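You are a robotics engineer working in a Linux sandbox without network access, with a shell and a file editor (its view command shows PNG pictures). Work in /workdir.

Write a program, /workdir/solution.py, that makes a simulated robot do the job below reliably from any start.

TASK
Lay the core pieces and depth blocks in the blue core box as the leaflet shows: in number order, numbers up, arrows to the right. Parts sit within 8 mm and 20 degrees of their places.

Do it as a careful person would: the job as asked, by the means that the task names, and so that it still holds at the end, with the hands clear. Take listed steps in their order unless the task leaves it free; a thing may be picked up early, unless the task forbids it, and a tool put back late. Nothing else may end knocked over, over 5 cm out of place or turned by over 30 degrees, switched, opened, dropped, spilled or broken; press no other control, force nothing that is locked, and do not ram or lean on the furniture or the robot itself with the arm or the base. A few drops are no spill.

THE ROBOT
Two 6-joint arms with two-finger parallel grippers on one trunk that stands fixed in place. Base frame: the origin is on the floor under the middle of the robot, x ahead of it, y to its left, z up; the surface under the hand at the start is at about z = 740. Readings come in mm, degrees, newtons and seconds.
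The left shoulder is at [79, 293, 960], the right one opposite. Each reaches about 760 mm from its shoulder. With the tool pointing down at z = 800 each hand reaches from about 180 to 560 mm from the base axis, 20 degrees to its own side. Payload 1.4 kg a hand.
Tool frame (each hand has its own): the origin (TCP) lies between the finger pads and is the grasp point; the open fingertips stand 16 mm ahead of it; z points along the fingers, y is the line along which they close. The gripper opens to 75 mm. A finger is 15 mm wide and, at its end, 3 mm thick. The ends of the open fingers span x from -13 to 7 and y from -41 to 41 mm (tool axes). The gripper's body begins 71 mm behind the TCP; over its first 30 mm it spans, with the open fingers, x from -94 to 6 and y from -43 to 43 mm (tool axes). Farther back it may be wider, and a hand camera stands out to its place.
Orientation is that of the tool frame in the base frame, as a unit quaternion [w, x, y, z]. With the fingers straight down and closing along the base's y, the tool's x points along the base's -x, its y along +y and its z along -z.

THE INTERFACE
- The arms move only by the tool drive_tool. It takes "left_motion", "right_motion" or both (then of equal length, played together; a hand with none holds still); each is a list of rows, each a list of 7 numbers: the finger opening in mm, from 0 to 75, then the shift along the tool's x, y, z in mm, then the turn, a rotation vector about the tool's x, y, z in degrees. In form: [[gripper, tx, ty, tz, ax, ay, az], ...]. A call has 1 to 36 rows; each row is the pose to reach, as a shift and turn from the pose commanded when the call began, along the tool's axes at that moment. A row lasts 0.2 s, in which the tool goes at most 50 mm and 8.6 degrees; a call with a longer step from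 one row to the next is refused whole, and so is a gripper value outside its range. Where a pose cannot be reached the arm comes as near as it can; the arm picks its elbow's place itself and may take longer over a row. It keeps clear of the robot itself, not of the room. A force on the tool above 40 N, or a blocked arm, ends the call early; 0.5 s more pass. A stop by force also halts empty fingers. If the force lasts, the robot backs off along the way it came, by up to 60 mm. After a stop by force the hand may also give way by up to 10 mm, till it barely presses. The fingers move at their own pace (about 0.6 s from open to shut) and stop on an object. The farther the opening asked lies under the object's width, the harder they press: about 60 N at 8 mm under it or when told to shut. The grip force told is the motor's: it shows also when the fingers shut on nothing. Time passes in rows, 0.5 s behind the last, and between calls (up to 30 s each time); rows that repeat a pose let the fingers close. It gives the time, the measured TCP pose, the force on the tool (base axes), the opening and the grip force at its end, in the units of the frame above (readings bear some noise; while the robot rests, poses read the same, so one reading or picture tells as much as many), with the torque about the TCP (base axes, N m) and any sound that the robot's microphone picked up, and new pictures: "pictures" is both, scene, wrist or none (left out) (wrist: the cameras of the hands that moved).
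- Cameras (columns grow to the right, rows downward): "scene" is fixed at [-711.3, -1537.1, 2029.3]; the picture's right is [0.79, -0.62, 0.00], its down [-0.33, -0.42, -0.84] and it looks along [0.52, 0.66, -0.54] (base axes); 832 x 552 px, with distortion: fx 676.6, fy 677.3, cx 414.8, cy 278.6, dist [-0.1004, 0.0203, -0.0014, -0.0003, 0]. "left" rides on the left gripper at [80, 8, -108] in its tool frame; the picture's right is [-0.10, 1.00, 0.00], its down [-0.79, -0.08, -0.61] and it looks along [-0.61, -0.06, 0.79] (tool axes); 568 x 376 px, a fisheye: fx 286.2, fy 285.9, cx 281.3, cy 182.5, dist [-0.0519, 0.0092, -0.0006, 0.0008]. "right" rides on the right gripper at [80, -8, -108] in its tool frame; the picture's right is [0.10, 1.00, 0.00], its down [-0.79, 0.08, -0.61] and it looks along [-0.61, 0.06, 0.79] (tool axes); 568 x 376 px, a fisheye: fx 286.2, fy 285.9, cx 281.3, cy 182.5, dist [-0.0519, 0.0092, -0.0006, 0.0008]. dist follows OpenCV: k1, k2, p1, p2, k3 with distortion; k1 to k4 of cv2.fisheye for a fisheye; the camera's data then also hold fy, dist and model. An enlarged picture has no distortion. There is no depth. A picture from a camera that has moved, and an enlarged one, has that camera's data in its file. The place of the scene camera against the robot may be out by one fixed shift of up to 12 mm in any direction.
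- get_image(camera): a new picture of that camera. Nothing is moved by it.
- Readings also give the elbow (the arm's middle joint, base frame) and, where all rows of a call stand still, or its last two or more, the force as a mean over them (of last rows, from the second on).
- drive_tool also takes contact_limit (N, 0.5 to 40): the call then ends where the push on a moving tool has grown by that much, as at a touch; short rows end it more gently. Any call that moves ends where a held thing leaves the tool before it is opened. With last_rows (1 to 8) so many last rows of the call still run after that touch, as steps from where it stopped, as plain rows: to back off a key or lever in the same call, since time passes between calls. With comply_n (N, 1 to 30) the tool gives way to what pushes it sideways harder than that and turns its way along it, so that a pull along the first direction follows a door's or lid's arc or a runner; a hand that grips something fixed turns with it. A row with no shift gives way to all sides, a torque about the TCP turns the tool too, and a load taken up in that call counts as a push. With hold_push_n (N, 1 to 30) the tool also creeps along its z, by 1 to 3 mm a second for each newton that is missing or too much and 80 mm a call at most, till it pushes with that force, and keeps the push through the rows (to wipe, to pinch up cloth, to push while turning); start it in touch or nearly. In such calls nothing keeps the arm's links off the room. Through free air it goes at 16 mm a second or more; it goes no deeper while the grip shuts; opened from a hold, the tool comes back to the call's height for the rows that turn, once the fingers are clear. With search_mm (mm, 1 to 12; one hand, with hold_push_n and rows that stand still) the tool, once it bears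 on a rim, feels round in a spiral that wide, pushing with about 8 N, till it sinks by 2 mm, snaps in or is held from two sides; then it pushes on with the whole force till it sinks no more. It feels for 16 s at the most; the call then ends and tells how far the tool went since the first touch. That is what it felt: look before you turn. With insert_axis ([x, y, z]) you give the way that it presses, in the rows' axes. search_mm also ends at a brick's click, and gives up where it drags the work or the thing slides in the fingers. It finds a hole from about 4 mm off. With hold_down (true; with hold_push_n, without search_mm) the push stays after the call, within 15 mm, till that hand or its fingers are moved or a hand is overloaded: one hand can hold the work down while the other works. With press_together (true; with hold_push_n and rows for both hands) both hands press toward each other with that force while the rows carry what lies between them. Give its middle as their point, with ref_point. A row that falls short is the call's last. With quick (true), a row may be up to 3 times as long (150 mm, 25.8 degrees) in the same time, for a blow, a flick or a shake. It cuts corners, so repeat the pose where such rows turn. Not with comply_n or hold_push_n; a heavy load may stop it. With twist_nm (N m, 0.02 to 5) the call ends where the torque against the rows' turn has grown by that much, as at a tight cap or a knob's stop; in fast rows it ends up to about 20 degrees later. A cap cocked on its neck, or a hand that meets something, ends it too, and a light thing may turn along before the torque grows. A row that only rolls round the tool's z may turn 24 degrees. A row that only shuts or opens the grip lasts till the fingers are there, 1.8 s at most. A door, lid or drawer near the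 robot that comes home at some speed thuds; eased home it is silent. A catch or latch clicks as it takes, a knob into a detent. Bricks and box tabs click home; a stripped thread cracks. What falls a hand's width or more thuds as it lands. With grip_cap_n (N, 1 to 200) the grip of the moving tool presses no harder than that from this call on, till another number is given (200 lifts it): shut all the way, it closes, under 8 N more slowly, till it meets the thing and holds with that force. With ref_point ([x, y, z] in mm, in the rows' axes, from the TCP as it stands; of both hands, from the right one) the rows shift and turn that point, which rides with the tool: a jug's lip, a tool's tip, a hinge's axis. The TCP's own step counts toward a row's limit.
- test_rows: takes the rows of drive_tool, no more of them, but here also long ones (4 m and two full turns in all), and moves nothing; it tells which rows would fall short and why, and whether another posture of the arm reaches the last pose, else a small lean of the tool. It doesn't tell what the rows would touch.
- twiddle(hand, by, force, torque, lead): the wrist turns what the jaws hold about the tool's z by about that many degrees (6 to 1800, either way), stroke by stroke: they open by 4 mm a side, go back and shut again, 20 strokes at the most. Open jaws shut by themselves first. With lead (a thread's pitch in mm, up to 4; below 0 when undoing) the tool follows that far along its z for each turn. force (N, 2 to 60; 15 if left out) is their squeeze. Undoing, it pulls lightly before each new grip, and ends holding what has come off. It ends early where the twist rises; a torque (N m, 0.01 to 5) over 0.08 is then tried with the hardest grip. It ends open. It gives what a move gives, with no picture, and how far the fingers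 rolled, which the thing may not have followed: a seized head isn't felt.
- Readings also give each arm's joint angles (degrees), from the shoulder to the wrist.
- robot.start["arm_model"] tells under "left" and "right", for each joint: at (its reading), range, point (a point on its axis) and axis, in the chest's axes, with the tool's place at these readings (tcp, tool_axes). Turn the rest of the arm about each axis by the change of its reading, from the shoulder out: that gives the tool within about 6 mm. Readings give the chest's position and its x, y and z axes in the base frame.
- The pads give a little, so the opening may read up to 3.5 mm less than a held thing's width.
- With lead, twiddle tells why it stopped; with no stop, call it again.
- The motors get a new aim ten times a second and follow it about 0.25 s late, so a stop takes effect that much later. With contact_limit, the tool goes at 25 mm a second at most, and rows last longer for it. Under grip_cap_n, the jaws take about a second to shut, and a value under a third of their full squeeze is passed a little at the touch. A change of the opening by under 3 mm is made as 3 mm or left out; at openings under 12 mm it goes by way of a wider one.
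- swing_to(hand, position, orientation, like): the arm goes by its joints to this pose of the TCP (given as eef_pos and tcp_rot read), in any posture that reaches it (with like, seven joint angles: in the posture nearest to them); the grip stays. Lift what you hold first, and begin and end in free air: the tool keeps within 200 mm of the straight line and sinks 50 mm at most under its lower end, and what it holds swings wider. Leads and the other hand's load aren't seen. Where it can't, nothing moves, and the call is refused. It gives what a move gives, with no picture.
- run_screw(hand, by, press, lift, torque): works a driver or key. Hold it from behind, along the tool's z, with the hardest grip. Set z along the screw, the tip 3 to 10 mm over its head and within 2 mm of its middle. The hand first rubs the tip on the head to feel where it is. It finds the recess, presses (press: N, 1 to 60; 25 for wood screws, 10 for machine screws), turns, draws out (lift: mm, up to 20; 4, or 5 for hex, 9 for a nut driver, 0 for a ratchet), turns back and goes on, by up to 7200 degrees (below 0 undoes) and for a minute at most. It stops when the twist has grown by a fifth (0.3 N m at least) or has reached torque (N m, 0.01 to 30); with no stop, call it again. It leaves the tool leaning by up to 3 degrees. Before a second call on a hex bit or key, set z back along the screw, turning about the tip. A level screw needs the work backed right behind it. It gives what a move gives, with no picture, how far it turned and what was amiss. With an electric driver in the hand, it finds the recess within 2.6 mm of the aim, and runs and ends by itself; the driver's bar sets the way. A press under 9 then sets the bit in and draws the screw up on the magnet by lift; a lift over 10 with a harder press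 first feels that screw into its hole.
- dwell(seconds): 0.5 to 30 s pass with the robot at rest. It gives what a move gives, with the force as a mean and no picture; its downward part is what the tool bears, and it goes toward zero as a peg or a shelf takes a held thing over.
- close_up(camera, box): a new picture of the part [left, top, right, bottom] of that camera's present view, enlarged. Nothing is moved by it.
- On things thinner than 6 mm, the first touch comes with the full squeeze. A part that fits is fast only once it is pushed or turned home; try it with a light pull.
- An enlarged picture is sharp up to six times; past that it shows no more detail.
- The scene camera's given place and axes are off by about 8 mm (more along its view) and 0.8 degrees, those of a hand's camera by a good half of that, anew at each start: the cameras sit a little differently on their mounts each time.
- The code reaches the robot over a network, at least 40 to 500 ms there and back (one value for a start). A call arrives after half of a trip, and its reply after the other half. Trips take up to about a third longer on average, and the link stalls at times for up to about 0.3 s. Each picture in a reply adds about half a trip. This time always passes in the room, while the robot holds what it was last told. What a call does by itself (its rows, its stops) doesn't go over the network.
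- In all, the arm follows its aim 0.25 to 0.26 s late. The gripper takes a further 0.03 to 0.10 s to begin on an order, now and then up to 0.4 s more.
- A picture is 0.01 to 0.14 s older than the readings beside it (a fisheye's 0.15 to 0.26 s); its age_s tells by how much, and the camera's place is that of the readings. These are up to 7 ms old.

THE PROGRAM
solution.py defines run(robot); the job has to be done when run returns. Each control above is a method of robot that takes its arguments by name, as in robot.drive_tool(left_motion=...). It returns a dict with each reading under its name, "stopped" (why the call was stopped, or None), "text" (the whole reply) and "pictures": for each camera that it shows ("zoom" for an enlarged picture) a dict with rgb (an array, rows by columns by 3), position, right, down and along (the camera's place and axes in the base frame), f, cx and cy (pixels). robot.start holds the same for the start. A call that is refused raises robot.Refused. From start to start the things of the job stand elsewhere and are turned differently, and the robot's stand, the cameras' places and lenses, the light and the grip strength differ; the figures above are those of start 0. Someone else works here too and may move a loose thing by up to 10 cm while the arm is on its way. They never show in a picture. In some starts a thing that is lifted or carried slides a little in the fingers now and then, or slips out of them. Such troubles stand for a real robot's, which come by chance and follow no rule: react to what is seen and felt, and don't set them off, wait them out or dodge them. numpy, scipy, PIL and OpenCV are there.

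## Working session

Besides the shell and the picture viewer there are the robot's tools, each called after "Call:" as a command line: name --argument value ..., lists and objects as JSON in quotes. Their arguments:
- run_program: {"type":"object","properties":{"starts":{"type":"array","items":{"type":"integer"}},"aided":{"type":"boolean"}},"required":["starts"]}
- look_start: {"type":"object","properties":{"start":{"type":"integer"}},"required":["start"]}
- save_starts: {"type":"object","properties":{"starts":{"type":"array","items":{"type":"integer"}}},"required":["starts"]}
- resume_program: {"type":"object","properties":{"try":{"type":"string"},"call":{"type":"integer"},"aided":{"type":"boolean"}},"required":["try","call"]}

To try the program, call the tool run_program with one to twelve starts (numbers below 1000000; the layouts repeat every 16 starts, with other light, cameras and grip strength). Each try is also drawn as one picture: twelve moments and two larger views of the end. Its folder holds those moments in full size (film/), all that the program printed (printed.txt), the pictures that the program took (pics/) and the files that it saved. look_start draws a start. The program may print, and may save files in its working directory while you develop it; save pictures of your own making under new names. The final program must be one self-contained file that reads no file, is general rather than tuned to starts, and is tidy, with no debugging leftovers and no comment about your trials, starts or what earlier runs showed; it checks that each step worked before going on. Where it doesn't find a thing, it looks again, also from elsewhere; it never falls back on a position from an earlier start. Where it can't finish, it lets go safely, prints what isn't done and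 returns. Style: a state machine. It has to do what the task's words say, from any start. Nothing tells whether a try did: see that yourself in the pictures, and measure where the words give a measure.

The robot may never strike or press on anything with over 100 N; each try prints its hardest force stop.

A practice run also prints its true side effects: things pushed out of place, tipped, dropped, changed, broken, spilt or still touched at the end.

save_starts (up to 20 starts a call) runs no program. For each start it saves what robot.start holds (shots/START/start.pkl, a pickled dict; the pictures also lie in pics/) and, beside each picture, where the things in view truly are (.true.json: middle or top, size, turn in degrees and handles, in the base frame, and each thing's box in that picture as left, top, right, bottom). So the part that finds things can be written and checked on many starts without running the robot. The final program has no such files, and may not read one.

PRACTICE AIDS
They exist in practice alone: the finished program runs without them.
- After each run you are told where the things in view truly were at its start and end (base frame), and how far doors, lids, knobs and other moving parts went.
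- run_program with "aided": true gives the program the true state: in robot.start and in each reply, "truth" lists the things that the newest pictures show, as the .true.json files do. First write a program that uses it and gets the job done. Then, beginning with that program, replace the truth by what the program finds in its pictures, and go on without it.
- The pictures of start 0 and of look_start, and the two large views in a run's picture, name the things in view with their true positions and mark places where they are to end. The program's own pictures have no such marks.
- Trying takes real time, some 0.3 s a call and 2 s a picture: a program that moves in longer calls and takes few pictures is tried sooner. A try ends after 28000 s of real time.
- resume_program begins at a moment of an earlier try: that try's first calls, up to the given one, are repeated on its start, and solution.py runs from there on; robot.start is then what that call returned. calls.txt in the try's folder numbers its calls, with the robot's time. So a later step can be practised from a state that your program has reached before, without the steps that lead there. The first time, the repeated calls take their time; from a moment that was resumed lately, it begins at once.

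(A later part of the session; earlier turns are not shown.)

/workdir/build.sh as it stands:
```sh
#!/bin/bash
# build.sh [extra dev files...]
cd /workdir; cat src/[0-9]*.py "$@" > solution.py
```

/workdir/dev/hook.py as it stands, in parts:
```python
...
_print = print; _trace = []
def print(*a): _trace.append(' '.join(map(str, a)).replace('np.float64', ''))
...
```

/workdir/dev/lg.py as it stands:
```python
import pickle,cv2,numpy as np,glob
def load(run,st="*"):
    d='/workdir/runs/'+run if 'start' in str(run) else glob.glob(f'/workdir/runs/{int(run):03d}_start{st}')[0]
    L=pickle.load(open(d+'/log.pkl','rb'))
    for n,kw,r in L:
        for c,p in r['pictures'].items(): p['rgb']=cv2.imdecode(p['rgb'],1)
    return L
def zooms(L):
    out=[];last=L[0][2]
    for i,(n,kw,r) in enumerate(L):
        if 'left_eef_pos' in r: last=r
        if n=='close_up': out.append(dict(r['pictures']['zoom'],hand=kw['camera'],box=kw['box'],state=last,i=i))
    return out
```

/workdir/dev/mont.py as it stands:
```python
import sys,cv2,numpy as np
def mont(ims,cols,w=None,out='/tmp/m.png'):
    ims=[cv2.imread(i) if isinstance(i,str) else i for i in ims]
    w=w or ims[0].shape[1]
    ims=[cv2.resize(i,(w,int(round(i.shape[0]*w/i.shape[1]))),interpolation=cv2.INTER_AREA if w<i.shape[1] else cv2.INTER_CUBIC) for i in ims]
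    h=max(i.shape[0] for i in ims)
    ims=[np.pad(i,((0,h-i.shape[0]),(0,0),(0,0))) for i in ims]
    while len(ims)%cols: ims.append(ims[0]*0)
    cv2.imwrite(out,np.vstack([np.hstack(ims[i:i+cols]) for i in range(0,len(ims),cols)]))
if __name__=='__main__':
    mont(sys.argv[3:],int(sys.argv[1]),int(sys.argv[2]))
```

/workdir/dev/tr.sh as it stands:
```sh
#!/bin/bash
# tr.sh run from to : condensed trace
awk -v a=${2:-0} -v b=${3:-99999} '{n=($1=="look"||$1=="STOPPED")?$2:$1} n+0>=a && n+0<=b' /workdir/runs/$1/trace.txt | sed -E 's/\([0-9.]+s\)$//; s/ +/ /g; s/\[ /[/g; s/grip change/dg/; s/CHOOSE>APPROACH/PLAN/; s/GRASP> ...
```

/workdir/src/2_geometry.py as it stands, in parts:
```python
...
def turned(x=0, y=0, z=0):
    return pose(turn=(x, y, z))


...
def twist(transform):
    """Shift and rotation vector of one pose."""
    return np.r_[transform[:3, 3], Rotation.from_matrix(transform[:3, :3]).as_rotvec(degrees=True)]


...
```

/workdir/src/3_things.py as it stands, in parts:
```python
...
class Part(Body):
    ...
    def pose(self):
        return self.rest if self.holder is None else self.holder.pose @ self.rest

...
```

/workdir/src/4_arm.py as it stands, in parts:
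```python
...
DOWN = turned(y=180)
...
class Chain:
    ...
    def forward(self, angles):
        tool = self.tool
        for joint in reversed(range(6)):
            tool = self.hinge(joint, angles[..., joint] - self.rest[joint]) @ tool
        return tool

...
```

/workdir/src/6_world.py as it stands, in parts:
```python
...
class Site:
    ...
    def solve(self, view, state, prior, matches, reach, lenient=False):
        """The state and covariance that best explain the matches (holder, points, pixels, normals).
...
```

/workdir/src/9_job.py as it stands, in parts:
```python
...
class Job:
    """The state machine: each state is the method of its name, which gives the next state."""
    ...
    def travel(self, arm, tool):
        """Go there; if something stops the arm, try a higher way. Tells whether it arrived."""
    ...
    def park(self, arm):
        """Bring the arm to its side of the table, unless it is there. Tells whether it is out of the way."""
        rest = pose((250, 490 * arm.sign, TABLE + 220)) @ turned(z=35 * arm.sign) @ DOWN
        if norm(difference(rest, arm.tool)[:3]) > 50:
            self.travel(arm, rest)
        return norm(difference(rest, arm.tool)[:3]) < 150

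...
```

Call:
run_program --starts '[33,39,44]'

```text
start 33: the program ran to its end; ended at 1917 s after 563 calls; force stops 0; side effects: none; picture: runs/019_start33/film.png
truly, at the start (base frame, mm): core box middle [391.0, -50.0, 770.0], turned -91.0 degrees; green depth block middle [306.0, 217.0, 766.0], turned -90.0 degrees; sandstone core piece middle [374.0, -342.0, 765.0], turned -90.0 degrees; sandstone core piece middle [442.0, 331.0, 765.0], turned 90.0 degrees; sandstone core piece middle [238.0, -454.0, 765.0], turned -90.0 degrees; mudstone core piece middle [238.0, 337.0, 765.0], turned -90.0 degrees; mudstone core piece middle [442.0, -448.0, 765.0], turned 90.0 degrees; mudstone core piece middle [374.0, 222.0, 765.0], turned -90.0 degrees; yellow depth block middle [306.0, -337.0, 766.0], turned -90.0 degrees; limestone core piece middle [306.0, 330.0, 765.0], turned -90.0 degrees; limestone core piece middle [374.0, -450.0, 765.0], turned -90.0 degrees; limestone core piece middle [238.0, 221.0, 765.0], turned 90.0 degrees; shale core piece middle [442.0, -333.0, 765.0], turned -90.0 degrees; orange depth block middle [374.0, 333.0, 766.0], turned -90.0 degrees; shale core piece middle [238.0, -332.0, 765.0], turned 90.0 degrees; shale core piece middle [442.0, 222.0, 765.0], turned -90.0 degrees
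truly, at the end (base frame, mm): core box middle [391.0, -50.0, 770.0], turned -90.0 degrees; green depth block middle [462.0, 102.0, 770.0], turned -90.0 degrees; sandstone core piece middle [462.0, 54.0, 769.0], turned -90.0 degrees; sandstone core piece middle [461.0, -17.0, 769.0], turned -91.0 degrees; sandstone core piece middle [289.0, -410.0, 777.0], turned 164.0 degrees; mudstone core piece middle [462.0, -170.0, 769.0], turned -91.0 degrees; mudstone core piece middle [396.0, 70.0, 769.0], turned -90.0 degrees; mudstone core piece middle [393.0, 6.0, 769.0], turned -90.0 degrees; yellow depth block middle [395.0, -40.0, 770.0], turned -91.0 degrees; limestone core piece middle [395.0, -102.0, 769.0], turned -91.0 degrees; limestone core piece middle [394.0, -176.0, 769.0], turned -90.0 degrees; limestone core piece middle [326.0, 76.0, 769.0], turned -91.0 degrees; shale core piece middle [328.0, 17.0, 769.0], turned -91.0 degrees; orange depth block middle [326.0, -32.0, 770.0], turned -91.0 degrees; shale core piece middle [237.0, -331.0, 765.0], turned 89.0 degrees; shale core piece middle [307.0, -316.0, 765.0], turned -90.0 degrees
home 12 along [1, -1, 1, 312, -4, -2, -2, -4, -4, -3, -1, -3, -2, 248, 159, 251] max [311.5 166.4   4.4  28.7  36.2 179.3] moves 62 failed looks 2 stops 0 searches 35 diverts 1 calls 564 ['The core piece 1 slipped out of the hand.', 'The core piece 3 slipped out of the hand.', 'The core piece 5 slipped out of the hand.', 'The core piece 6 slipped out of the hand.', 'The core piece 7 slipped out of the hand.', 'The core piece 8 slipped out of the hand.']

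start 39: the program ran to its end; ended at 2025 s after 703 calls; force stops 0; side effects: none; picture: runs/019_start39/film.png
truly, at the start (base frame, mm): core box middle [481.0, -3.0, 770.0], turned -89.0 degrees; green depth block middle [406.0, 267.0, 766.0], turned -90.0 degrees; sandstone core piece middle [474.0, -292.0, 765.0], turned -90.0 degrees; sandstone core piece middle [542.0, 381.0, 765.0], turned 90.0 degrees; sandstone core piece middle [338.0, -404.0, 765.0], turned -90.0 degrees; mudstone core piece middle [338.0, 387.0, 765.0], turned -90.0 degrees; mudstone core piece middle [542.0, -398.0, 765.0], turned 90.0 degrees; mudstone core piece middle [474.0, 272.0, 765.0], turned -90.0 degrees; yellow depth block middle [406.0, -341.0, 766.0], turned -180.0 degrees; limestone core piece middle [406.0, 380.0, 765.0], turned -90.0 degrees; limestone core piece middle [474.0, -400.0, 765.0], turned -90.0 degrees; limestone core piece middle [338.0, 271.0, 765.0], turned 90.0 degrees; shale core piece middle [542.0, -283.0, 765.0], turned -90.0 degrees; orange depth block middle [474.0, 383.0, 766.0], turned -90.0 degrees; shale core piece middle [338.0, -282.0, 765.0], turned 90.0 degrees; shale core piece middle [542.0, 272.0, 765.0], turned -90.0 degrees
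truly, at the end (base frame, mm): core box middle [481.0, -3.0, 770.0], turned -89.0 degrees; green depth block middle [549.0, 154.0, 770.0], turned -87.0 degrees; sandstone core piece middle [552.0, 106.0, 769.0], turned -87.0 degrees; sandstone core piece middle [552.0, 33.0, 769.0], turned -91.0 degrees; sandstone core piece middle [553.0, -51.0, 769.0], turned -89.0 degrees; mudstone core piece middle [554.0, -123.0, 769.0], turned -89.0 degrees; mudstone core piece middle [480.0, 115.0, 769.0], turned -89.0 degrees; mudstone core piece middle [485.0, 53.0, 769.0], turned -88.0 degrees; yellow depth block middle [490.0, 6.0, 771.0], turned -89.0 degrees; limestone core piece middle [486.0, -57.0, 769.0], turned -88.0 degrees; limestone core piece middle [486.0, -131.0, 769.0], turned -89.0 degrees; limestone core piece middle [411.0, 120.0, 769.0], turned -89.0 degrees; shale core piece middle [417.0, 62.0, 769.0], turned -90.0 degrees; orange depth block middle [412.0, 14.0, 771.0], turned -89.0 degrees; shale core piece middle [419.0, -46.0, 769.0], turned -88.0 degrees; shale core piece middle [418.0, -109.0, 769.0], turned -89.0 degrees
home 14 along [-2, -3, -2, -1, -1, 2, 0, -1, -2, -1, 2, -1, -2, -3, -2, -2] max [ 3.3  3.7  0.5 47.4  0.7  1.5] moves 45 failed looks 0 stops 5 searches 27 diverts 1 calls 704 ['The core piece 3 slipped out of the hand.', 'The core piece 4 slipped out of the hand.', 'The core piece 5 slipped out of the hand.', 'The core piece 6 slipped out of the hand.', 'The depth block 12.4 slipped out of the hand.', 'The depth block 12.7 slipped out of the hand.']

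start 44: the program ran to its end; ended at 2231 s after 588 calls; force stops 0; side effects: none; picture: runs/019_start44/film.png
truly, at the start (base frame, mm): core box middle [393.0, -62.0, 770.0], turned -89.0 degrees; green depth block middle [356.0, 217.0, 766.0], turned -90.0 degrees; sandstone core piece middle [424.0, -342.0, 765.0], turned -90.0 degrees; sandstone core piece middle [492.0, 331.0, 765.0], turned 90.0 degrees; sandstone core piece middle [288.0, -454.0, 765.0], turned -90.0 degrees; mudstone core piece middle [288.0, 337.0, 765.0], turned -90.0 degrees; mudstone core piece middle [492.0, -448.0, 765.0], turned 90.0 degrees; mudstone core piece middle [424.0, 222.0, 765.0], turned -90.0 degrees; yellow depth block middle [356.0, -337.0, 766.0], turned -90.0 degrees; limestone core piece middle [356.0, 330.0, 765.0], turned -90.0 degrees; limestone core piece middle [424.0, -450.0, 765.0], turned -90.0 degrees; limestone core piece middle [288.0, 221.0, 765.0], turned 90.0 degrees; shale core piece middle [492.0, -333.0, 765.0], turned -90.0 degrees; orange depth block middle [424.0, 333.0, 766.0], turned -90.0 degrees; shale core piece middle [288.0, -332.0, 765.0], turned 90.0 degrees; shale core piece middle [492.0, 222.0, 765.0], turned -90.0 degrees
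truly, at the end (base frame, mm): core box middle [394.0, -62.0, 770.0], turned -89.0 degrees; green depth block middle [462.0, 94.0, 770.0], turned -89.0 degrees; sandstone core piece middle [464.0, 45.0, 769.0], turned -89.0 degrees; sandstone core piece middle [464.0, -28.0, 769.0], turned -89.0 degrees; sandstone core piece middle [466.0, -111.0, 769.0], turned -88.0 degrees; mudstone core piece middle [467.0, -181.0, 769.0], turned -86.0 degrees; mudstone core piece middle [395.0, 57.0, 769.0], turned -90.0 degrees; mudstone core piece middle [395.0, -5.0, 769.0], turned -90.0 degrees; yellow depth block middle [398.0, -52.0, 770.0], turned -89.0 degrees; limestone core piece middle [396.0, -116.0, 769.0], turned -90.0 degrees; limestone core piece middle [398.0, -189.0, 769.0], turned -89.0 degrees; limestone core piece middle [326.0, 62.0, 769.0], turned -90.0 degrees; shale core piece middle [326.0, 3.0, 769.0], turned -89.0 degrees; orange depth block middle [328.0, -43.0, 770.0], turned -89.0 degrees; shale core piece middle [330.0, -106.0, 769.0], turned -89.0 degrees; shale core piece middle [328.0, -168.0, 769.0], turned -90.0 degrees
home 16 along [-2, -3, -1, -1, -2, 0, 0, -2, -1, -2, 0, -1, -3, -1, -1, -1] max [3.1 2.1 0.2 3.1 1.6 0.7] moves 46 failed looks 0 stops 3 searches 11 diverts 0 calls 589 ['The depth block 12.0 slipped out of the hand.', 'The core piece 4 slipped out of the hand.', 'The core piece 5 slipped out of the hand.', 'The core piece 5 slipped out of the hand.', 'The core piece 7 slipped out of the hand.', 'The core piece 12 slipped out of the hand.']
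```

```bash
cd /workdir; cut -c1-150 runs/019_start33/trace.txt | grep -v -E '^ +look [0-9]+ (left|right) \[[0-9., ]*\] \[[-0-9. ]*\] [0-9.]*s +$' | grep -E 'HACK|SEARCH|SURVEY|RELOC|FAILED|DIVERT|LOOSE|GUESS' | sed -E 's/ +/ /g; s/\[ /[/g; s/ t=[0-9]+//' | awk '{k=$2; if (k==p && k ~ /SEARCH/) next; p=k; print}' | head -50; tail -22 runs/019_start33/trace.txt | grep -E 'LOOSE|^1[12]:|12.9'
```

```text
24 SURVEY>CHOOSE (8.2s)
43 HACKDROP row 11/32 at [366. -258. 858.]
50 SEARCH>CHOOSE (5.5s)
 look 52 right [0.84, 0.88] [-0. -0.1 0.4] 0.5s 1:[380.5 -304.7 773.2] y-92 r-44 p-12 LOOSE
52 CHOOSE>APPROACH 1:[380.5 -304.7 773.2] y-92 r-44 p-12 LOOSE | right cost 6.7 relay -> [335. -50. 771.] r0 tool z [-20. 1.] -> [22. -12.]
100 HACKDROP row 13/44 at [287. -380. 857.]
 look 105 right [0.8, 0.8] [-0.1 -0.5 0.6] 0.5s 3:[299.5 -411.9 765.4] y166 r-53 p3 LOOSE
105 SEARCH>CHOOSE (0.5s)
105 CHOOSE>APPROACH 3:[299.5 -411.9 765.4] y166 r-53 p3 LOOSE | right cost 18.9 relay -> [334. -164. 771.] r-41 tool z [3. -21.] -> [30. 1
 look 109 right [0.78, 0.78] [-0.1 -0.7 0.2] 0.4s 3:[299.5 -411.5 767.5] y163 r-47 p1 LOOSE
109 SEARCH>CHOOSE (0.5s)
109 CHOOSE>APPROACH 3:[299.5 -411.5 767.5] y163 r-47 p1 LOOSE | right cost 16.2 relay -> [238. -430. 766.] r-29 tool z [4. -14.] -> [-28. 
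 look 113 right [0.78, 0.8] [0.1 -0.5 0.2] 0.5s 3:[299.4 -411.5 768. ] y163 r-47 p1 LOOSE
113 SEARCH>CHOOSE (0.5s)
113 CHOOSE>APPROACH 3:[299.4 -411.5 768. ] y163 r-47 p1 LOOSE | right cost 16.2 relay -> [238. -430. 766.] r-29 tool z [4. -14.] -> [-28. 
 look 117 right [0.77, 0.78] [-0.2 -0.5 0.2] 0.5s 3:[299.2 -411.5 768.1] y163 r-47 p1 LOOSE
117 SEARCH>CHOOSE (0.5s)
117 CHOOSE>APPROACH 3:[299.2 -411.5 768.1] y163 r-47 p1 LOOSE | right cost 16.2 relay -> [334. -164. 771.] r-29 tool z [4. -14.] -> [28. 
 look 121 right [0.78, 0.79] [-0.2 -0.6 -0. ] 0.5s 3:[299.2 -411.6 767.8] y162 r-47 p1 LOOSE
121 SEARCH>CHOOSE (0.5s)
121 CHOOSE>APPROACH 3:[299.2 -411.6 767.8] y162 r-47 p1 LOOSE | right cost 16.4 relay -> [334. -164. 771.] r-29 tool z [4. -14.] -> [28. 
 look 125 right [0.78, 0.77] [-0.2 -0.4 0. ] 0.5s 3:[299.2 -411.7 767. ] y163 r-47 p1 LOOSE
125 SEARCH>CHOOSE (0.5s)
125 CHOOSE>APPROACH 3:[299.2 -411.7 767. ] y163 r-47 p1 LOOSE | right cost 16.8 relay -> [238. -430. 766.] r-29 tool z [12. -16.] -> [-27. 
 look 129 right [0.77, 0.76] [-0.3 -0.5 0.1] 0.5s 3:[299.1 -411.7 768. ] y161 r-47 p1 LOOSE
129 SEARCH>CHOOSE (0.5s)
129 CHOOSE>APPROACH 3:[299.1 -411.7 768. ] y161 r-47 p1 LOOSE | right cost 16.3 relay -> [238. -430. 766.] r-29 tool z [4. -14.] -> [-28. 
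 look 133 right [0.78, 0.79] [-0.2 -0.4 -0.1] 0.5s 3:[299.3 -411.8 767.4] y162 r-47 p1 LOOSE
133 SEARCH>CHOOSE (0.5s)
133 CHOOSE>APPROACH 3:[299.3 -411.8 767.4] y162 r-47 p1 LOOSE | right cost 16.4 relay -> [238. -430. 766.] r-29 tool z [4. -14.] -> [-28. 
 look 137 right [0.78, 0.76] [0.1 -0.5 0. ] 0.6s 3:[299.2 -411.7 767.3] y162 r-47 p1 LOOSE
137 SEARCH>CHOOSE (0.6s)
137 CHOOSE>APPROACH 3:[299.2 -411.7 767.3] y162 r-47 p1 LOOSE | right cost 16.1 relay -> [238. -430. 766.] r-29 tool z [4. -14.] -> [-28. 
 look 141 right [0.78, 0.79] [-0.1 -0.6 -0.1] 0.6s 3:[299.2 -411.7 766.5] y162 r-47 p0 LOOSE
141 SEARCH>CHOOSE (0.6s)
141 CHOOSE>APPROACH 3:[299.2 -411.7 766.5] y162 r-47 p0 LOOSE | right cost 17.0 relay -> [383. -361. 766.] r-29 tool z [12. -16.] -> [28. 1
 look 145 right [0.79, 0.77] [-0.1 -0.5 0. ] 0.5s 3:[298.9 -411.9 767.8] y163 r-47 p1 LOOSE
145 SEARCH>CHOOSE (0.5s)
145 CHOOSE>APPROACH 3:[298.9 -411.9 767.8] y163 r-47 p1 LOOSE | right cost 16.3 relay -> [334. -164. 771.] r-29 tool z [4. -14.] -> [28. 
 look 149 right [0.78, 0.78] [0. -0. 0.] 4.2s 3:[299.1 -411.9 766.8] y162 r-47 p1 LOOSE
149 SEARCH>CHOOSE (4.2s)
149 CHOOSE>APPROACH 3:[299.1 -411.9 766.8] y162 r-47 p1 LOOSE | right cost 16.9 relay -> [383. -362. 766.] r-29 tool z [11. -16.] -> [27. 1
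 look 153 right [0.79, 0.78] [-0.1 -0.3 0.1] 0.5s 3:[298.9 -411.9 767.8] y163 r-47 p1 LOOSE
153 SEARCH>CHOOSE (0.5s)
153 CHOOSE>APPROACH 3:[298.9 -411.9 767.8] y163 r-47 p1 LOOSE | right cost 16.2 relay -> [334. -164. 771.] r-29 tool z [4. -14.] -> [28. 
 look 157 right [0.78, 0.76] [0. -0.4 -0. ] 0.6s 3:[299.1 -411.8 766.7] y162 r-47 p0 LOOSE
157 SEARCH>CHOOSE (0.6s)
181 SURVEY>CHOOSE (3.6s)
181 CHOOSE>APPROACH 3:[299.1 -411.8 766.7] y162 r-47 p0 LOOSE | right cost 17.7 relay -> [334. -164. 771.] r-35 tool z [1. -21.] -> [30. 
 look 185 right [0.71, 0.76] [-0.3 0. -0. ] 2.3s 3:[300. -409.9 768.1] y162 r-47 p1 LOOSE
Not in place: core piece 3, core piece 11, core piece 12, depth block 12.9
3:[ 298.5 -410.9  770.1] y163 r-40 p1 LOOSE [ 311.5 -166.4    0.8  -28.7   36.2 -102.4]
11:[ 243.5 -337.6  765. ] y90 r-7 p-0 [ 248.2  -85.9   -4.3    0.    10.5 -179.3]
12:[ 309.2 -320.8  765. ] y-90 r-2 p-0 [159.  -20.4  -4.3  -2.4   0.    0.2]
12.9:[ 311.2 -454.1  764.9] y-94 r2 p1 [251.  -17.4  -4.4   2.4  -1.   -3.2]
```

```bash
cd /workdir; W=150 dev/tr.sh 019_start33 490 | grep -v '^[0-9.]*:' | head -40; cd dev; python rp.py 019_start33 105 107 109 111 | cut -c1-200
```

```text
493 GRASP gap 41.6 dg [-0. 0. 0.4 -0.1 0. -0. ] F [-1.1, 0.3, 1.2] 
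495 CARRY gap 41.6 dg [-1.1 0.4 -0.4 2.7 0.1 -0.1] berth [9.5 9.5] 
497 LOWER miss [0.5 0.2 -0.4 0.1 0. -0.4] F [2.6, 2.1, -1.2] 
500 REL 10:[332.7 13.6 769.3] y-91 r-2 p0 off [-2.4 1.1 0. -2. 0. -0.2] 
500 PLAN 12.7:[379. 333.3 765. ] y-90 r-0 p-0 | left cost 0.0 HOME -> [331. -30. 769.] r0  [-0. -0.] -> [-0. -0.] 
505 GRASP gap 41.1 dg [0.6 0. 0.1 -0.1 0. 0. ] F [1.0, 0.0, 1.1] 
508 CARRY gap 41.1 dg [-0.8 0.4 -0.3 0.4 -0. 0.1] berth [6. 6.] 
511 LOWER miss [0.6 0.2 -0. 0.1 0. -0. ] F [1.5, -3.4, 2.2] 
514 REL 12.7:[330.6 -31. 769.5] y-91 r-1 p0 off [-2.1 -0.7 0.2 -1.2 -0. -0.2] 
514 PLAN 12:[327.7 -148.6 769.4] y-91 r-31 p0 | right cost 4.6 relay -> [315. -321. 766.] r0  [-8. 0.] -> [22. 0.] 
520 GRASP gap 41.6 dg [0.6 -0. 1.1 0.1 0. 0. ] F [0.5, 0.6, 3.2] 
 look 523 right [0.8, 0.74] [0. 0.1 -0.3] 0.2s DOUBT 12.9
523 CARRY gap 41.6 dg [0.1 -0.3 -0.9 -0.9 0.7 -0.3] berth [0. 0.] 
525 LOWER miss [-0.5 0.5 0.4 -0. -0.1 0. ] F [-0.2, 0.5, -1.1] 
 look 528 right [0.8, 0.77] [0.2 0.1 -0.3] 0.3s 12:[311.6 -322. 764.5] y-90 r-0 p-0
528 REL 12:[311.6 -322. 764.5] y-90 r-0 p-0 off [0.6 -3.4 -2. -0.3 0.2 -0.2] 
528 PLAN 11:[240.6 -337.9 765. ] y90 r1 p0 | right cost 0.0 HOME -> [331. -87. 769.] r0  [-0. -0.] -> [-1. 0.] 
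 look 534 right FAILED[0.54, 0.62] [-0.3 0.5 -0.2] 0.5s 
534 GRASP>CHOOSE gap 55.4 dg [0. -0. 0. -0. 0. 0.] F [-0.5, 0.6, 0.5] 
548 RELOCATE>CHOOSE 
548 PLAN 11:[242.2 -337.3 765. ] y90 r-3 p0 | right cost 2.0 HOME -> [331. -87. 769.] r0  [0. 16.] -> [3. -16.] 
553 GRASP>CHOOSE gap 55.4 dg [-0. -0. -0. -0. -0. 0.] F [0.1, 0.3, 0.1] 
553 PLAN 11:[243.5 -337.6 765. ] y90 r-7 p-0 | right cost 2.6 HOME -> [331. -87. 769.] r0  [4. -16.] -> [3. 16.] 
 look 555 right FAILED[0.54, 0.64] [-0.2 0. -0.1] 0.5s 
555 APPROACH>CHOOSE 
555 RELOCATE>SURVEY 
562 SURVEY>FINISH 
563 FINISH>DONE 
105 True doubt [] 0.5s 3:[ 299.5 -411.9  765.4] y166 r-53 p3 LOOSE; 12.4:[ 310.6 -337.2  765. ] y-90 r1 p-2; 8:[ 379.  -453.4  765. ] y-90 r-0 p0; 10:[ 446.5 -337.2  764.9] y-90 r-0 p-0; 11:[ 241.1 -3
107 False doubt [] 3.4s 3:?; 12.4:[ 311.2 -337.1  764.9] y-89 r1 p-2; 8:[ 380.2 -454.6  765.1] y-90 r1 p-0; 11:[ 242.1 -337.2  765.1] y89 r-1 p0; 12.9:[ 311.6 -454.7  765.1] y-93 r2 p2
109 True doubt [] 0.5s 3:[ 299.5 -411.5  767.5] y163 r-47 p1 LOOSE; 5:[ 446.8 -453.6  765. ] y91 r-1 p-0; 12.4:[ 310.8 -337.3  765.1] y-90 r1 p-2; 8:[ 379.  -453.8  764.8] y-90 r-1 p-0; 10:[ 446.4 -33
111 False doubt [] 5.0s 3:?; 12.4:[ 311.2 -337.6  764.9] y-90 r1 p-1; 8:[ 380.2 -453.8  765.1] y-90 r2 p0; 11:[ 242.  -337.3  765.1] y89 r-1 p0
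```

View /tmp/m.png

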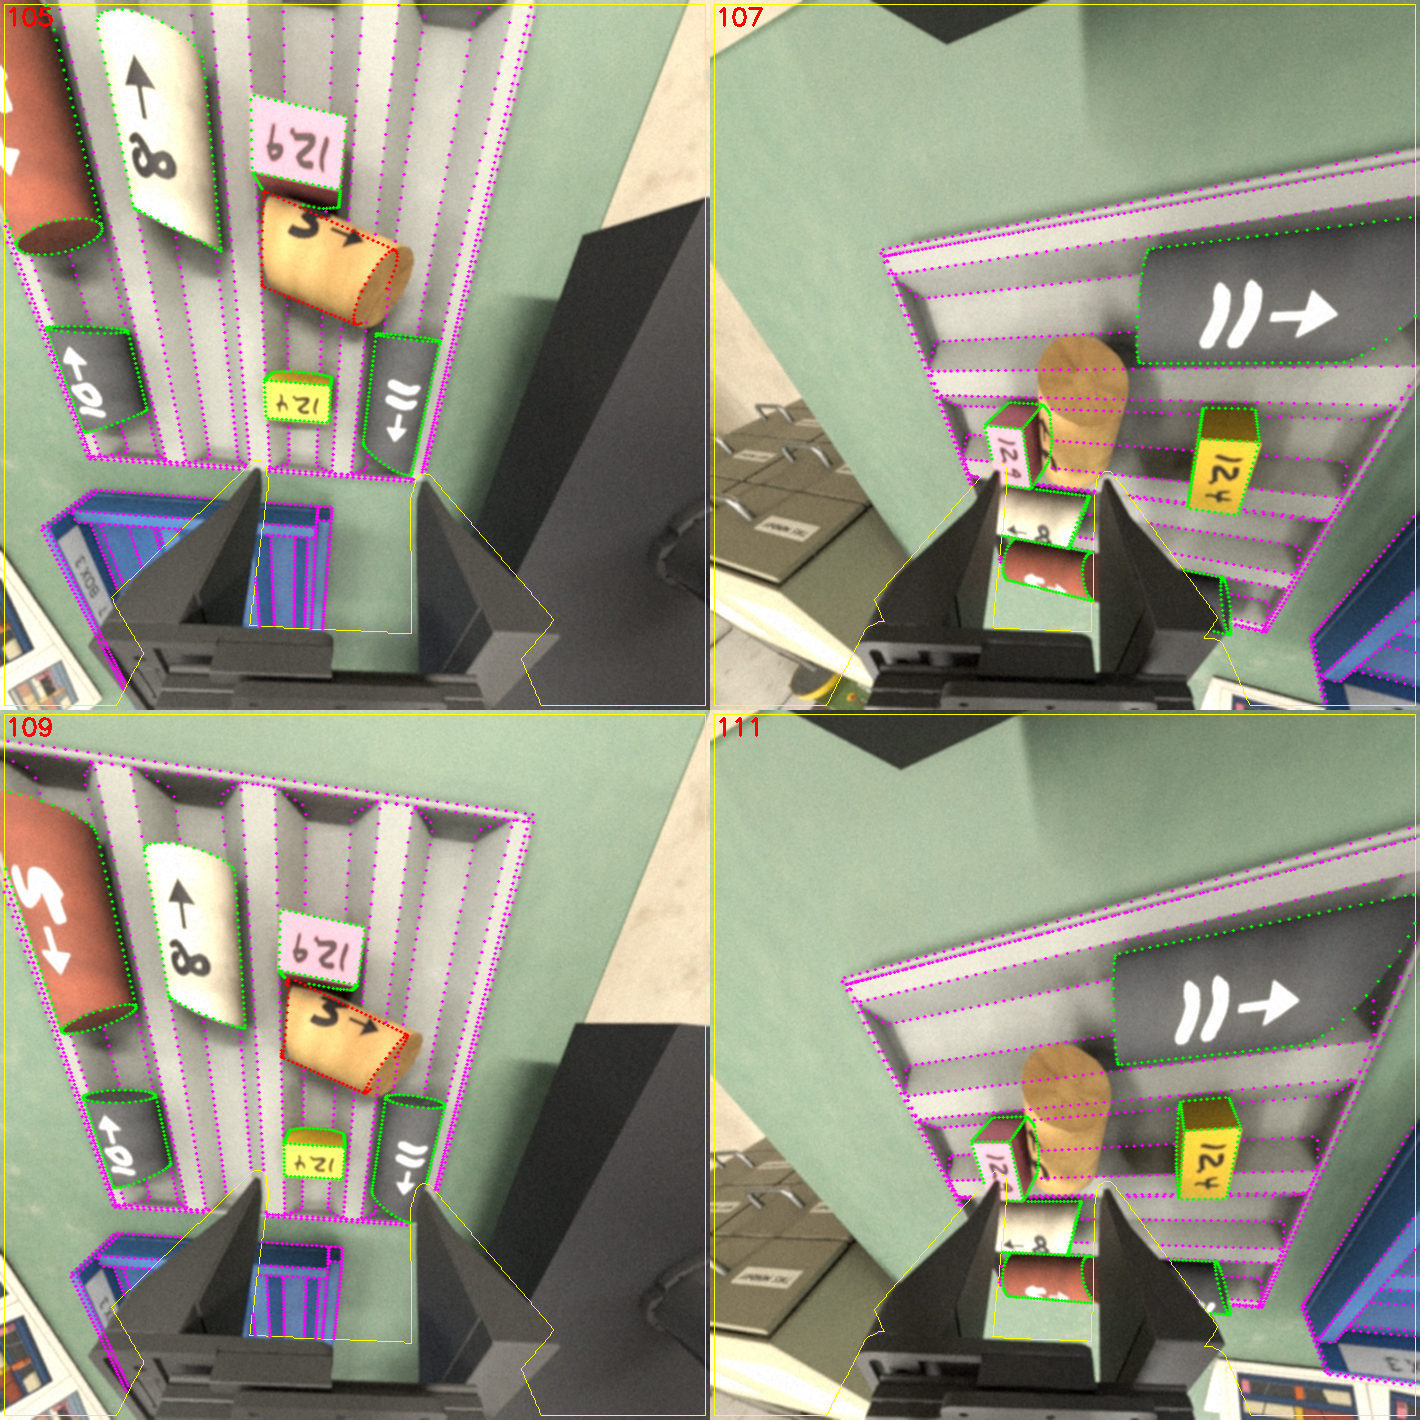

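```bash
cd /workdir/dev; grep -v -E '^ +look|^[0-9]+ ' ../runs/019_start33/trace.txt | grep -v -E '^[0-9.]+:' | tail -8 | cut -c1-400; python - <<'E'
from dv import *
L=load('019_start33')
for i in range(528,564):
    n,kw,r=L[i]
    if n=='drive_tool':
        s=list(kw)[0].split('_')[0];print(i,s,len(kw[s+'_motion']),r[s+'_eef_pos'],r[s+'_joint angles'],r['stopped'],[l for l in r['text'].split('\n') if 'short' in l or 'reach' in l][:1])
E
python rp.py 019_start33 530 534 550 555 | cut -c1-100
```

```text
The core piece 7 slipped out of the hand.
The core piece 8 slipped out of the hand.
The core piece 12 slipped out of the hand.
The tray was not found.
The box was not found.
Not in place: core piece 3, core piece 11, core piece 12, depth block 12.9
[(array([395.8, -50.2]), (-90.4)), (array([345.1, 275.2]), (-90.0)), (array([ 344.4, -395.3]), (-90.0))]
[array([-0.1,  0.4,  0.2, -1.5, -0.1,  1.9, -0.1,  1.7, -0.5,  0.2, -0.8, -3.8,  2.5,  0.8, -0.1,  0.4,  0.1]), array([-0.2,  0.9,  1. , -2.5, -0.1,  1.9, -0.3, -1.5,  1.4, -0.1, -1.4,  1.7, -1.4, -5.9, -0.4,  0.3,  0.3])]
529 right 36 [228.3, -339.7, 858.9] [-7.8, -16.2, 0.0, 146.0, 40.2, 92.3, -13.1] None ["right hand out of reach, approached as far as the arm can: row 20 (row 20: the arm would meet the robot's body; short by 4.0 mm and 9.0 degrees)"]
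530 right 4 [231.8, -339.8, 831.7] [-7.8, -10.8, 0.0, 149.4, 31.8, 92.3, -12.5] None []
532 right 29 [231.0, -339.4, 829.6] [-9.1, -10.1, 0.0, 149.3, 31.5, 91.8, -8.8] None ["right hand out of reach, approached as far as the arm can: row 2 (row 2: the arm would meet the robot's body; short by 0.0 mm and 3.0 degrees)"]
533 right 6 [231.0, -339.7, 829.6] [-9.2, -10.0, 0.0, 149.2, 31.5, 91.8, -8.7] None ["right hand out of reach, approached as far as the arm can: row 1 (row 1: the arm would meet the robot's body; short by 11.0 mm and 0.0 degrees)"]
535 right 25 [231.8, -338.9, 830.6] [-8.8, -10.3, 0.0, 149.2, 31.5, 92.1, -8.3] None ["right hand out of reach, approached as far as the arm can: row 1 (row 1: the arm would meet the robot's body; short by 14.0 mm and 0.0 degrees)"]
537 right 24 [231.8, -338.9, 830.6] [-8.8, -10.3, 0.0, 149.2, 31.5, 92.1, -8.3] None ["right hand out of reach, approached as far as the arm can: row 1 (row 1: the arm would meet the robot's body; short by 15.0 mm and 0.0 degrees)"]
539 right 28 [231.8, -339.0, 830.6] [-8.8, -10.3, 0.0, 149.2, 31.5, 92.1, -8.3] None ["right hand out of reach, approached as far as the arm can: row 1 (row 1: the arm would meet the robot's body; short by 15.0 mm and 0.0 degrees)"]
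541 right 24 [231.9, -339.0, 830.6] [-8.8, -10.3, 0.0, 149.2, 31.5, 92.1, -8.3] None ["right hand out of reach, approached as far as the arm can: row 1 (row 1: the arm would meet the robot's body; short by 15.0 mm and 0.0 degrees)"]
543 right 26 [231.9, -339.0, 830.6] [-8.8, -10.3, 0.0, 149.2, 31.5, 92.1, -8.3] None ["right hand out of reach, approached as far as the arm can: row 1 (row 1: the arm would meet the robot's body; short by 15.0 mm and 0.0 degrees)"]
545 right 30 [231.9, -339.0, 830.6] [-8.8, -10.3, 0.0, 149.2, 31.5, 92.1, -8.3] None ["right hand out of reach, approached as far as the arm can: row 1 (row 1: the arm would meet the robot's body; short by 15.0 mm and 0.0 degrees)"]
547 right 35 [231.9, -339.0, 830.6] [-8.8, -10.3, 0.0, 149.2, 31.5, 92.1, -8.3] None ["right hand out of reach, approached as far as the arm can: row 1 (row 1: the arm would meet the robot's body; short by 16.0 mm and 0.0 degrees)"]
549 right 27 [231.9, -338.9, 830.6] [-8.8, -10.3, 0.0, 149.2, 31.5, 92.1, -8.3] None ["right hand out of reach, approached as far as the arm can: row 1 (row 1: the arm would meet the robot's body; short by 15.0 mm and 0.0 degrees)"]
551 right 28 [231.9, -338.9, 830.6] [-8.8, -10.3, 0.0, 149.2, 31.5, 92.1, -8.3] None ["right hand out of reach, approached as far as the arm can: row 1 (row 1: the arm would meet the robot's body; short by 1.0 mm and 4.0 degrees)"]
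552 right 6 [231.9, -338.9, 830.6] [-8.8, -10.3, 0.0, 149.2, 31.5, 92.1, -8.3] None ["right hand out of reach, approached as far as the arm can: row 1 (row 1: the arm would meet the robot's body; short by 11.0 mm and 0.0 degrees)"]
554 right 25 [232.2, -339.1, 831.0] [-8.8, -10.4, 0.0, 149.2, 31.6, 92.1, -8.3] None ["right hand out of reach, approached as far as the arm can: row 1 (row 1: the arm would meet the robot's body; short by 15.0 mm and 0.0 degrees)"]
556 right 26 [232.2, -339.1, 831.0] [-8.8, -10.4, 0.0, 149.1, 31.7, 92.1, -8.3] None ["right hand out of reach, approached as far as the arm can: row 1 (row 1: the arm would meet the robot's body; short by 15.0 mm and 0.0 degrees)"]
557 right 26 [232.3, -339.1, 831.0] [-8.8, -10.4, 0.0, 149.1, 31.7, 92.1, -8.3] None ["right hand out of reach, approached as far as the arm can: row 1 (row 1: the arm would meet the robot's body; short by 15.0 mm and 0.0 degrees)"]
558 right 25 [232.3, -339.1, 831.0] [-8.8, -10.4, 0.0, 149.1, 31.7, 92.1, -8.3] None ["right hand out of reach, approached as far as the arm can: row 1 (row 1: the arm would meet the robot's body; short by 15.0 mm and 0.0 degrees)"]
559 right 25 [232.3, -339.1, 831.0] [-8.8, -10.4, 0.0, 149.1, 31.7, 92.1, -8.3] None ["right hand out of reach, approached as far as the arm can: row 1 (row 1: the arm would meet the robot's body; short by 15.0 mm and 0.0 degrees)"]
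560 right 25 [232.3, -339.1, 831.1] [-8.8, -10.4, 0.0, 149.1, 31.7, 92.1, -8.3] None ["right hand out of reach, approached as far as the arm can: row 1 (row 1: the arm would meet the robot's body; short by 15.0 mm and 0.0 degrees)"]
561 right 25 [232.3, -339.1, 831.1] [-8.8, -10.4, 0.0, 149.1, 31.7, 92.1, -8.3] None ["right hand out of reach, approached as far as the arm can: row 1 (row 1: the arm would meet the robot's body; short by 15.0 mm and 0.0 degrees)"]
562 right 25 [232.4, -339.1, 831.1] [-8.8, -10.4, 0.0, 149.1, 31.7, 92.1, -8.3] None ["right hand out of reach, approached as far as the arm can: row 1 (row 1: the arm would meet the robot's body; short by 15.0 mm and 0.0 degrees)"]
563 right 25 [232.4, -339.1, 831.1] [-8.8, -10.4, 0.0, 149.1, 31.7, 92.1, -8.3] None ["right hand out of reach, approached as far as the arm can: row 1 (row 1: the arm would meet the robot's body; short by 16.0 mm and 0.0 degrees)"]Traceback (most recent call last):
  File "/workdir/dev/rp.py", line 26, in <module>
    job,arm,w=restore(run,c);before={p:desc(p) for p in job.parts};t=time.time();v=job.take_view(arm);job.take_view=lambda a:v;ok=job.look(arm,w)
                                                                                   ~~~~~~~~~~~~~^^^^^
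  File "/workdir/solution.py", line 1657, in take_view
    return View(arm, arm.picture(WIDE))
                     ~~~~~~~~~~~^^^^^^
  File "/workdir/dev/rp.py", line 11, in <lambda>
    a.picture=lambda box:L[call][2]['pictures']['zoom']
                         ~~~~~~~~~~~~~~~~~~~~~~^^^^^^^^
KeyError: 'zoom'
```

View /tmp/m.png

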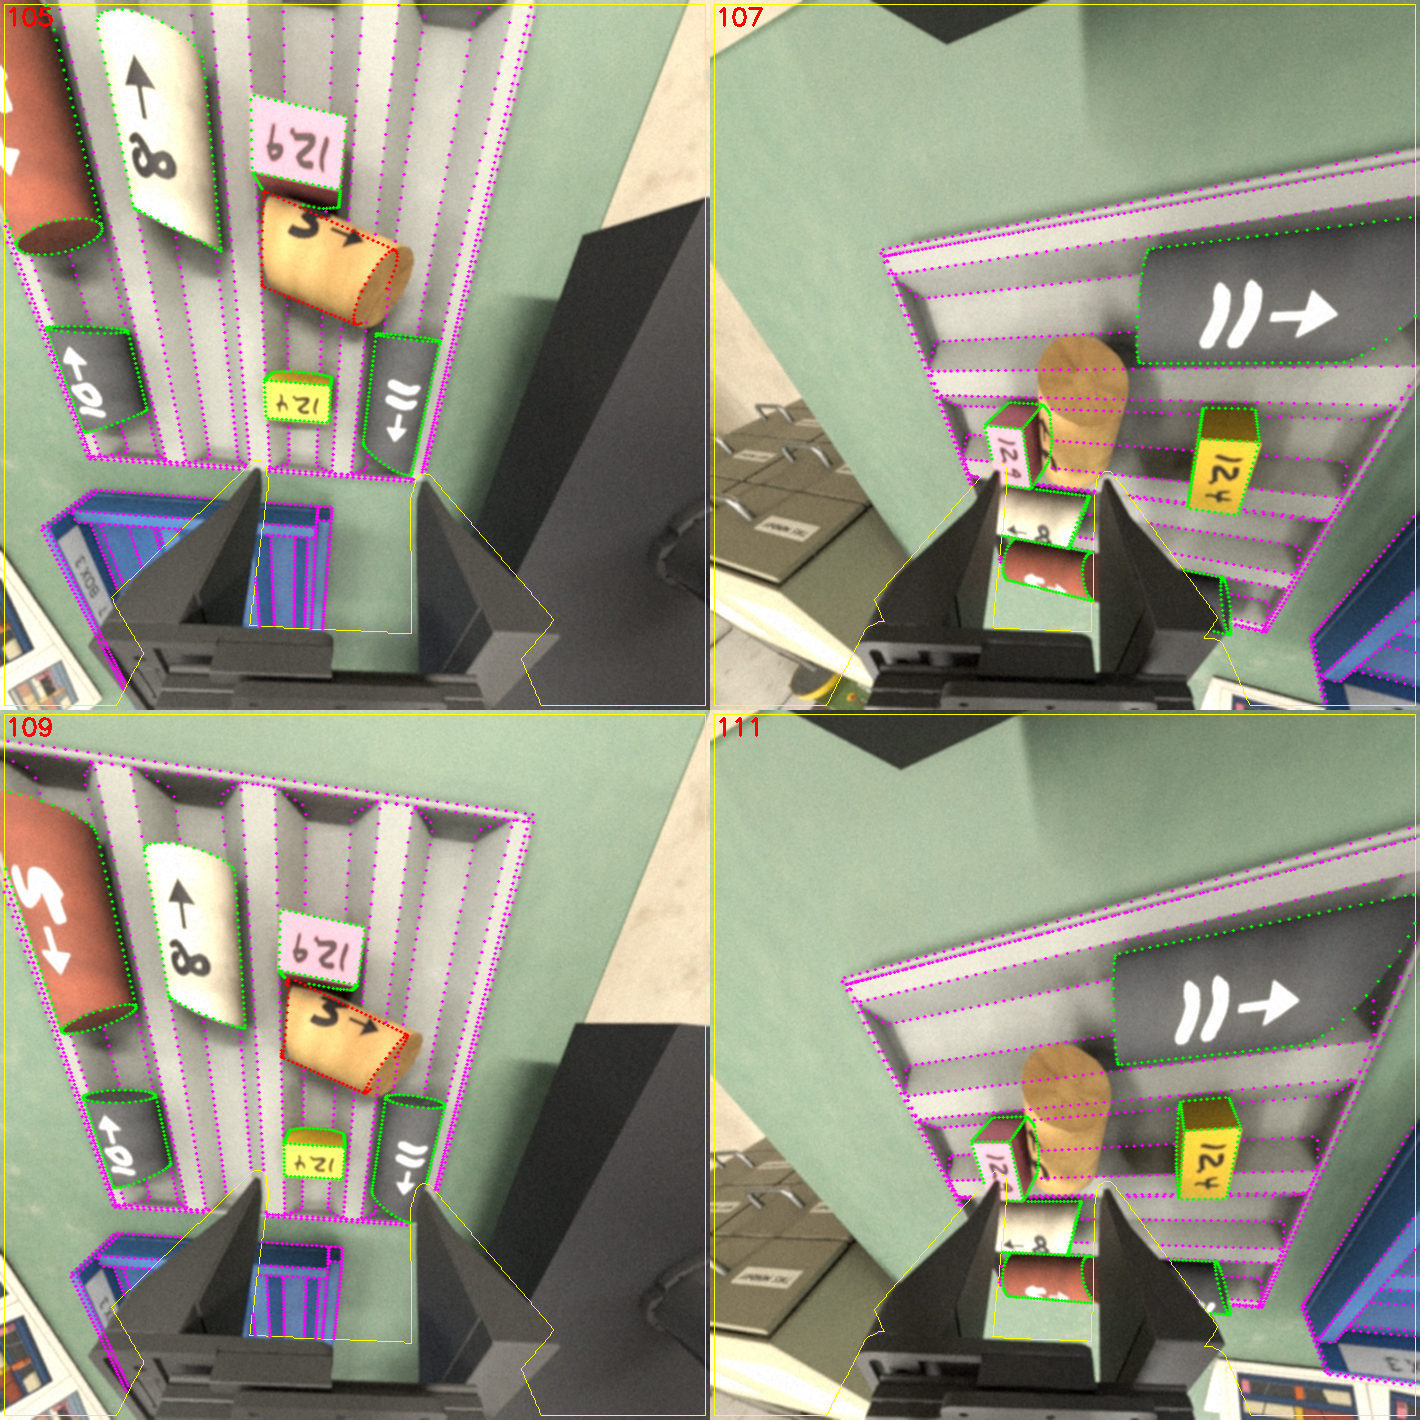

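```bash
cd /workdir/dev; cat > b1.py <<'E'
from dv import *
import re,os
for d in sorted(glob.glob('../runs/01[3-9]*')):
    L=pickle.load(open(d+'/log.pkl','rb'));n=0;out=[]
    for i,(nm,kw,r) in enumerate(L):
        if nm=='drive_tool' and 'as far as the arm can' in r['text']:
            s=list(kw)[0].split('_')[0];t=[l for l in r['text'].split('\n') if 'as far as' in l][0];n+=1
            if n<3: out.append('%d %s %s %s'%(i,s[0],np.round(r[s+'_eef_pos']),t[t.index('(row'):][:110]))
    if n: print(os.path.basename(d),n,out)
E
python b1.py
cat > map.py <<'E'

def run(robot):
    import json, re
    job = Job(robot); arm = job.arms[1]; job.park(job.arms[0]); arm.travel(pose((380, -330, 880)) @ DOWN, 900); out = []
    S = arm.chain.points[0]; _print(arm.chain.points.round().tolist())
    o = arm.chain.forward(arm.chain.solve(arm.reading))
    for az, z, h in product((-60, -30, 0, 30, 55), (775, 830, 860, 900, 960), (0, 30, 60, 90, -30, -60, -90)):
        d = np.array([np.cos(np.radians(az)), np.sin(np.radians(az)), 0]); rs = np.arange(260, 80, -5)
        T = [pose(np.r_[S[:2], z] + r * d) @ turned(z=az + h) @ DOWN for r in rs]
        r = robot.test_rows(right_motion=[[50] + twist(inv(o) @ t).tolist() for t in T])
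        out.append((az, z, h, r['text']))
    json.dump(out, open('map.json', 'w')); _print(out[0][3][:600]); _print({k: v for k, v in r.items() if k not in ('text', 'pictures')})
E
cd ..; ./build.sh dev/hook.py dev/map.py
```

```text
014_start26 26 ["94 l [303. 368. 789.] (row 14: the arm would meet the robot's body; short by 2.0 mm and 6.0 degrees)", "95 l [303. 369. 789.] (row 1: the arm would meet the robot's body; short by 1.0 mm and 3.0 degrees)"]
Traceback (most recent call last):
  File "/workdir/dev/b1.py", line 4, in <module>
    L=pickle.load(open(d+'/log.pkl','rb'));n=0;out=[]
                  ~~~~^^^^^^^^^^^^^^^^^^^
FileNotFoundError: [Errno 2] No such file or directory: '../runs/015_start26/log.pkl'
```

Call:
run_program --starts '[33]'

```text
start 33: the program ran to its end; ended at 22 s after 177 calls; force stops 0; side effects: none; picture: runs/020_start33/film.png
truly, at the start (base frame, mm): core box middle [391.0, -50.0, 770.0], turned -91.0 degrees; green depth block middle [306.0, 217.0, 766.0], turned -90.0 degrees; sandstone core piece middle [374.0, -342.0, 765.0], turned -90.0 degrees; sandstone core piece middle [442.0, 331.0, 765.0], turned 90.0 degrees; sandstone core piece middle [238.0, -454.0, 765.0], turned -90.0 degrees; mudstone core piece middle [238.0, 337.0, 765.0], turned -90.0 degrees; mudstone core piece middle [442.0, -448.0, 765.0], turned 90.0 degrees; mudstone core piece middle [374.0, 222.0, 765.0], turned -90.0 degrees; yellow depth block middle [306.0, -337.0, 766.0], turned -90.0 degrees; limestone core piece middle [306.0, 330.0, 765.0], turned -90.0 degrees; limestone core piece middle [374.0, -450.0, 765.0], turned -90.0 degrees; limestone core piece middle [238.0, 221.0, 765.0], turned 90.0 degrees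; shale core piece middle [442.0, -333.0, 765.0], turned -90.0 degrees; orange depth block middle [374.0, 333.0, 766.0], turned -90.0 degrees; shale core piece middle [238.0, -332.0, 765.0], turned 90.0 degrees; shale core piece middle [442.0, 222.0, 765.0], turned -90.0 degrees
truly, at the end (base frame, mm): core box middle [391.0, -50.0, 770.0], turned -91.0 degrees; green depth block middle [306.0, 217.0, 766.0], turned -90.0 degrees; sandstone core piece middle [374.0, -342.0, 765.0], turned -90.0 degrees; sandstone core piece middle [442.0, 331.0, 765.0], turned 90.0 degrees; sandstone core piece middle [238.0, -454.0, 765.0], turned -90.0 degrees; mudstone core piece middle [238.0, 337.0, 765.0], turned -90.0 degrees; mudstone core piece middle [442.0, -448.0, 765.0], turned 90.0 degrees; mudstone core piece middle [374.0, 222.0, 765.0], turned -90.0 degrees; yellow depth block middle [306.0, -337.0, 766.0], turned -90.0 degrees; limestone core piece middle [306.0, 330.0, 765.0], turned -90.0 degrees; limestone core piece middle [374.0, -450.0, 765.0], turned -90.0 degrees; limestone core piece middle [238.0, 221.0, 765.0], turned 90.0 degrees; shale core piece middle [442.0, -333.0, 765.0], turned -90.0 degrees; orange depth block middle [374.0, 333.0, 766.0], turned -90.0 degrees; shale core piece middle [238.0, -332.0, 765.0], turned 90.0 degrees; shale core piece middle [442.0, 222.0, 765.0], turned -90.0 degrees
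[[60.0, -300.0, 919.0], [78.0, -290.0, 960.0], [122.0, -267.0, 1219.0], [343.0, -148.0, 1203.0], [378.0, -129.0, 1129.0], [344.0, -148.0, 1094.0]]
right hand would fall short: row 19, 20, 21, 22, 23, 24, 25, 26, 27, 28, 29, 30, 31, 32, 33, 34, 35, 36 (row 19: the arm would meet the robot's body; short by 4.0 mm and 0.0 degrees; no clear posture reaches the last pose from here)
{'stopped': None, 'right hand would fall short': "row 32, 33, 34, 35, 36 (row 32: the arm would meet the robot's body; short by 7.0 mm and 0.0 degrees; no clear posture reaches the last pose from here)"}
```

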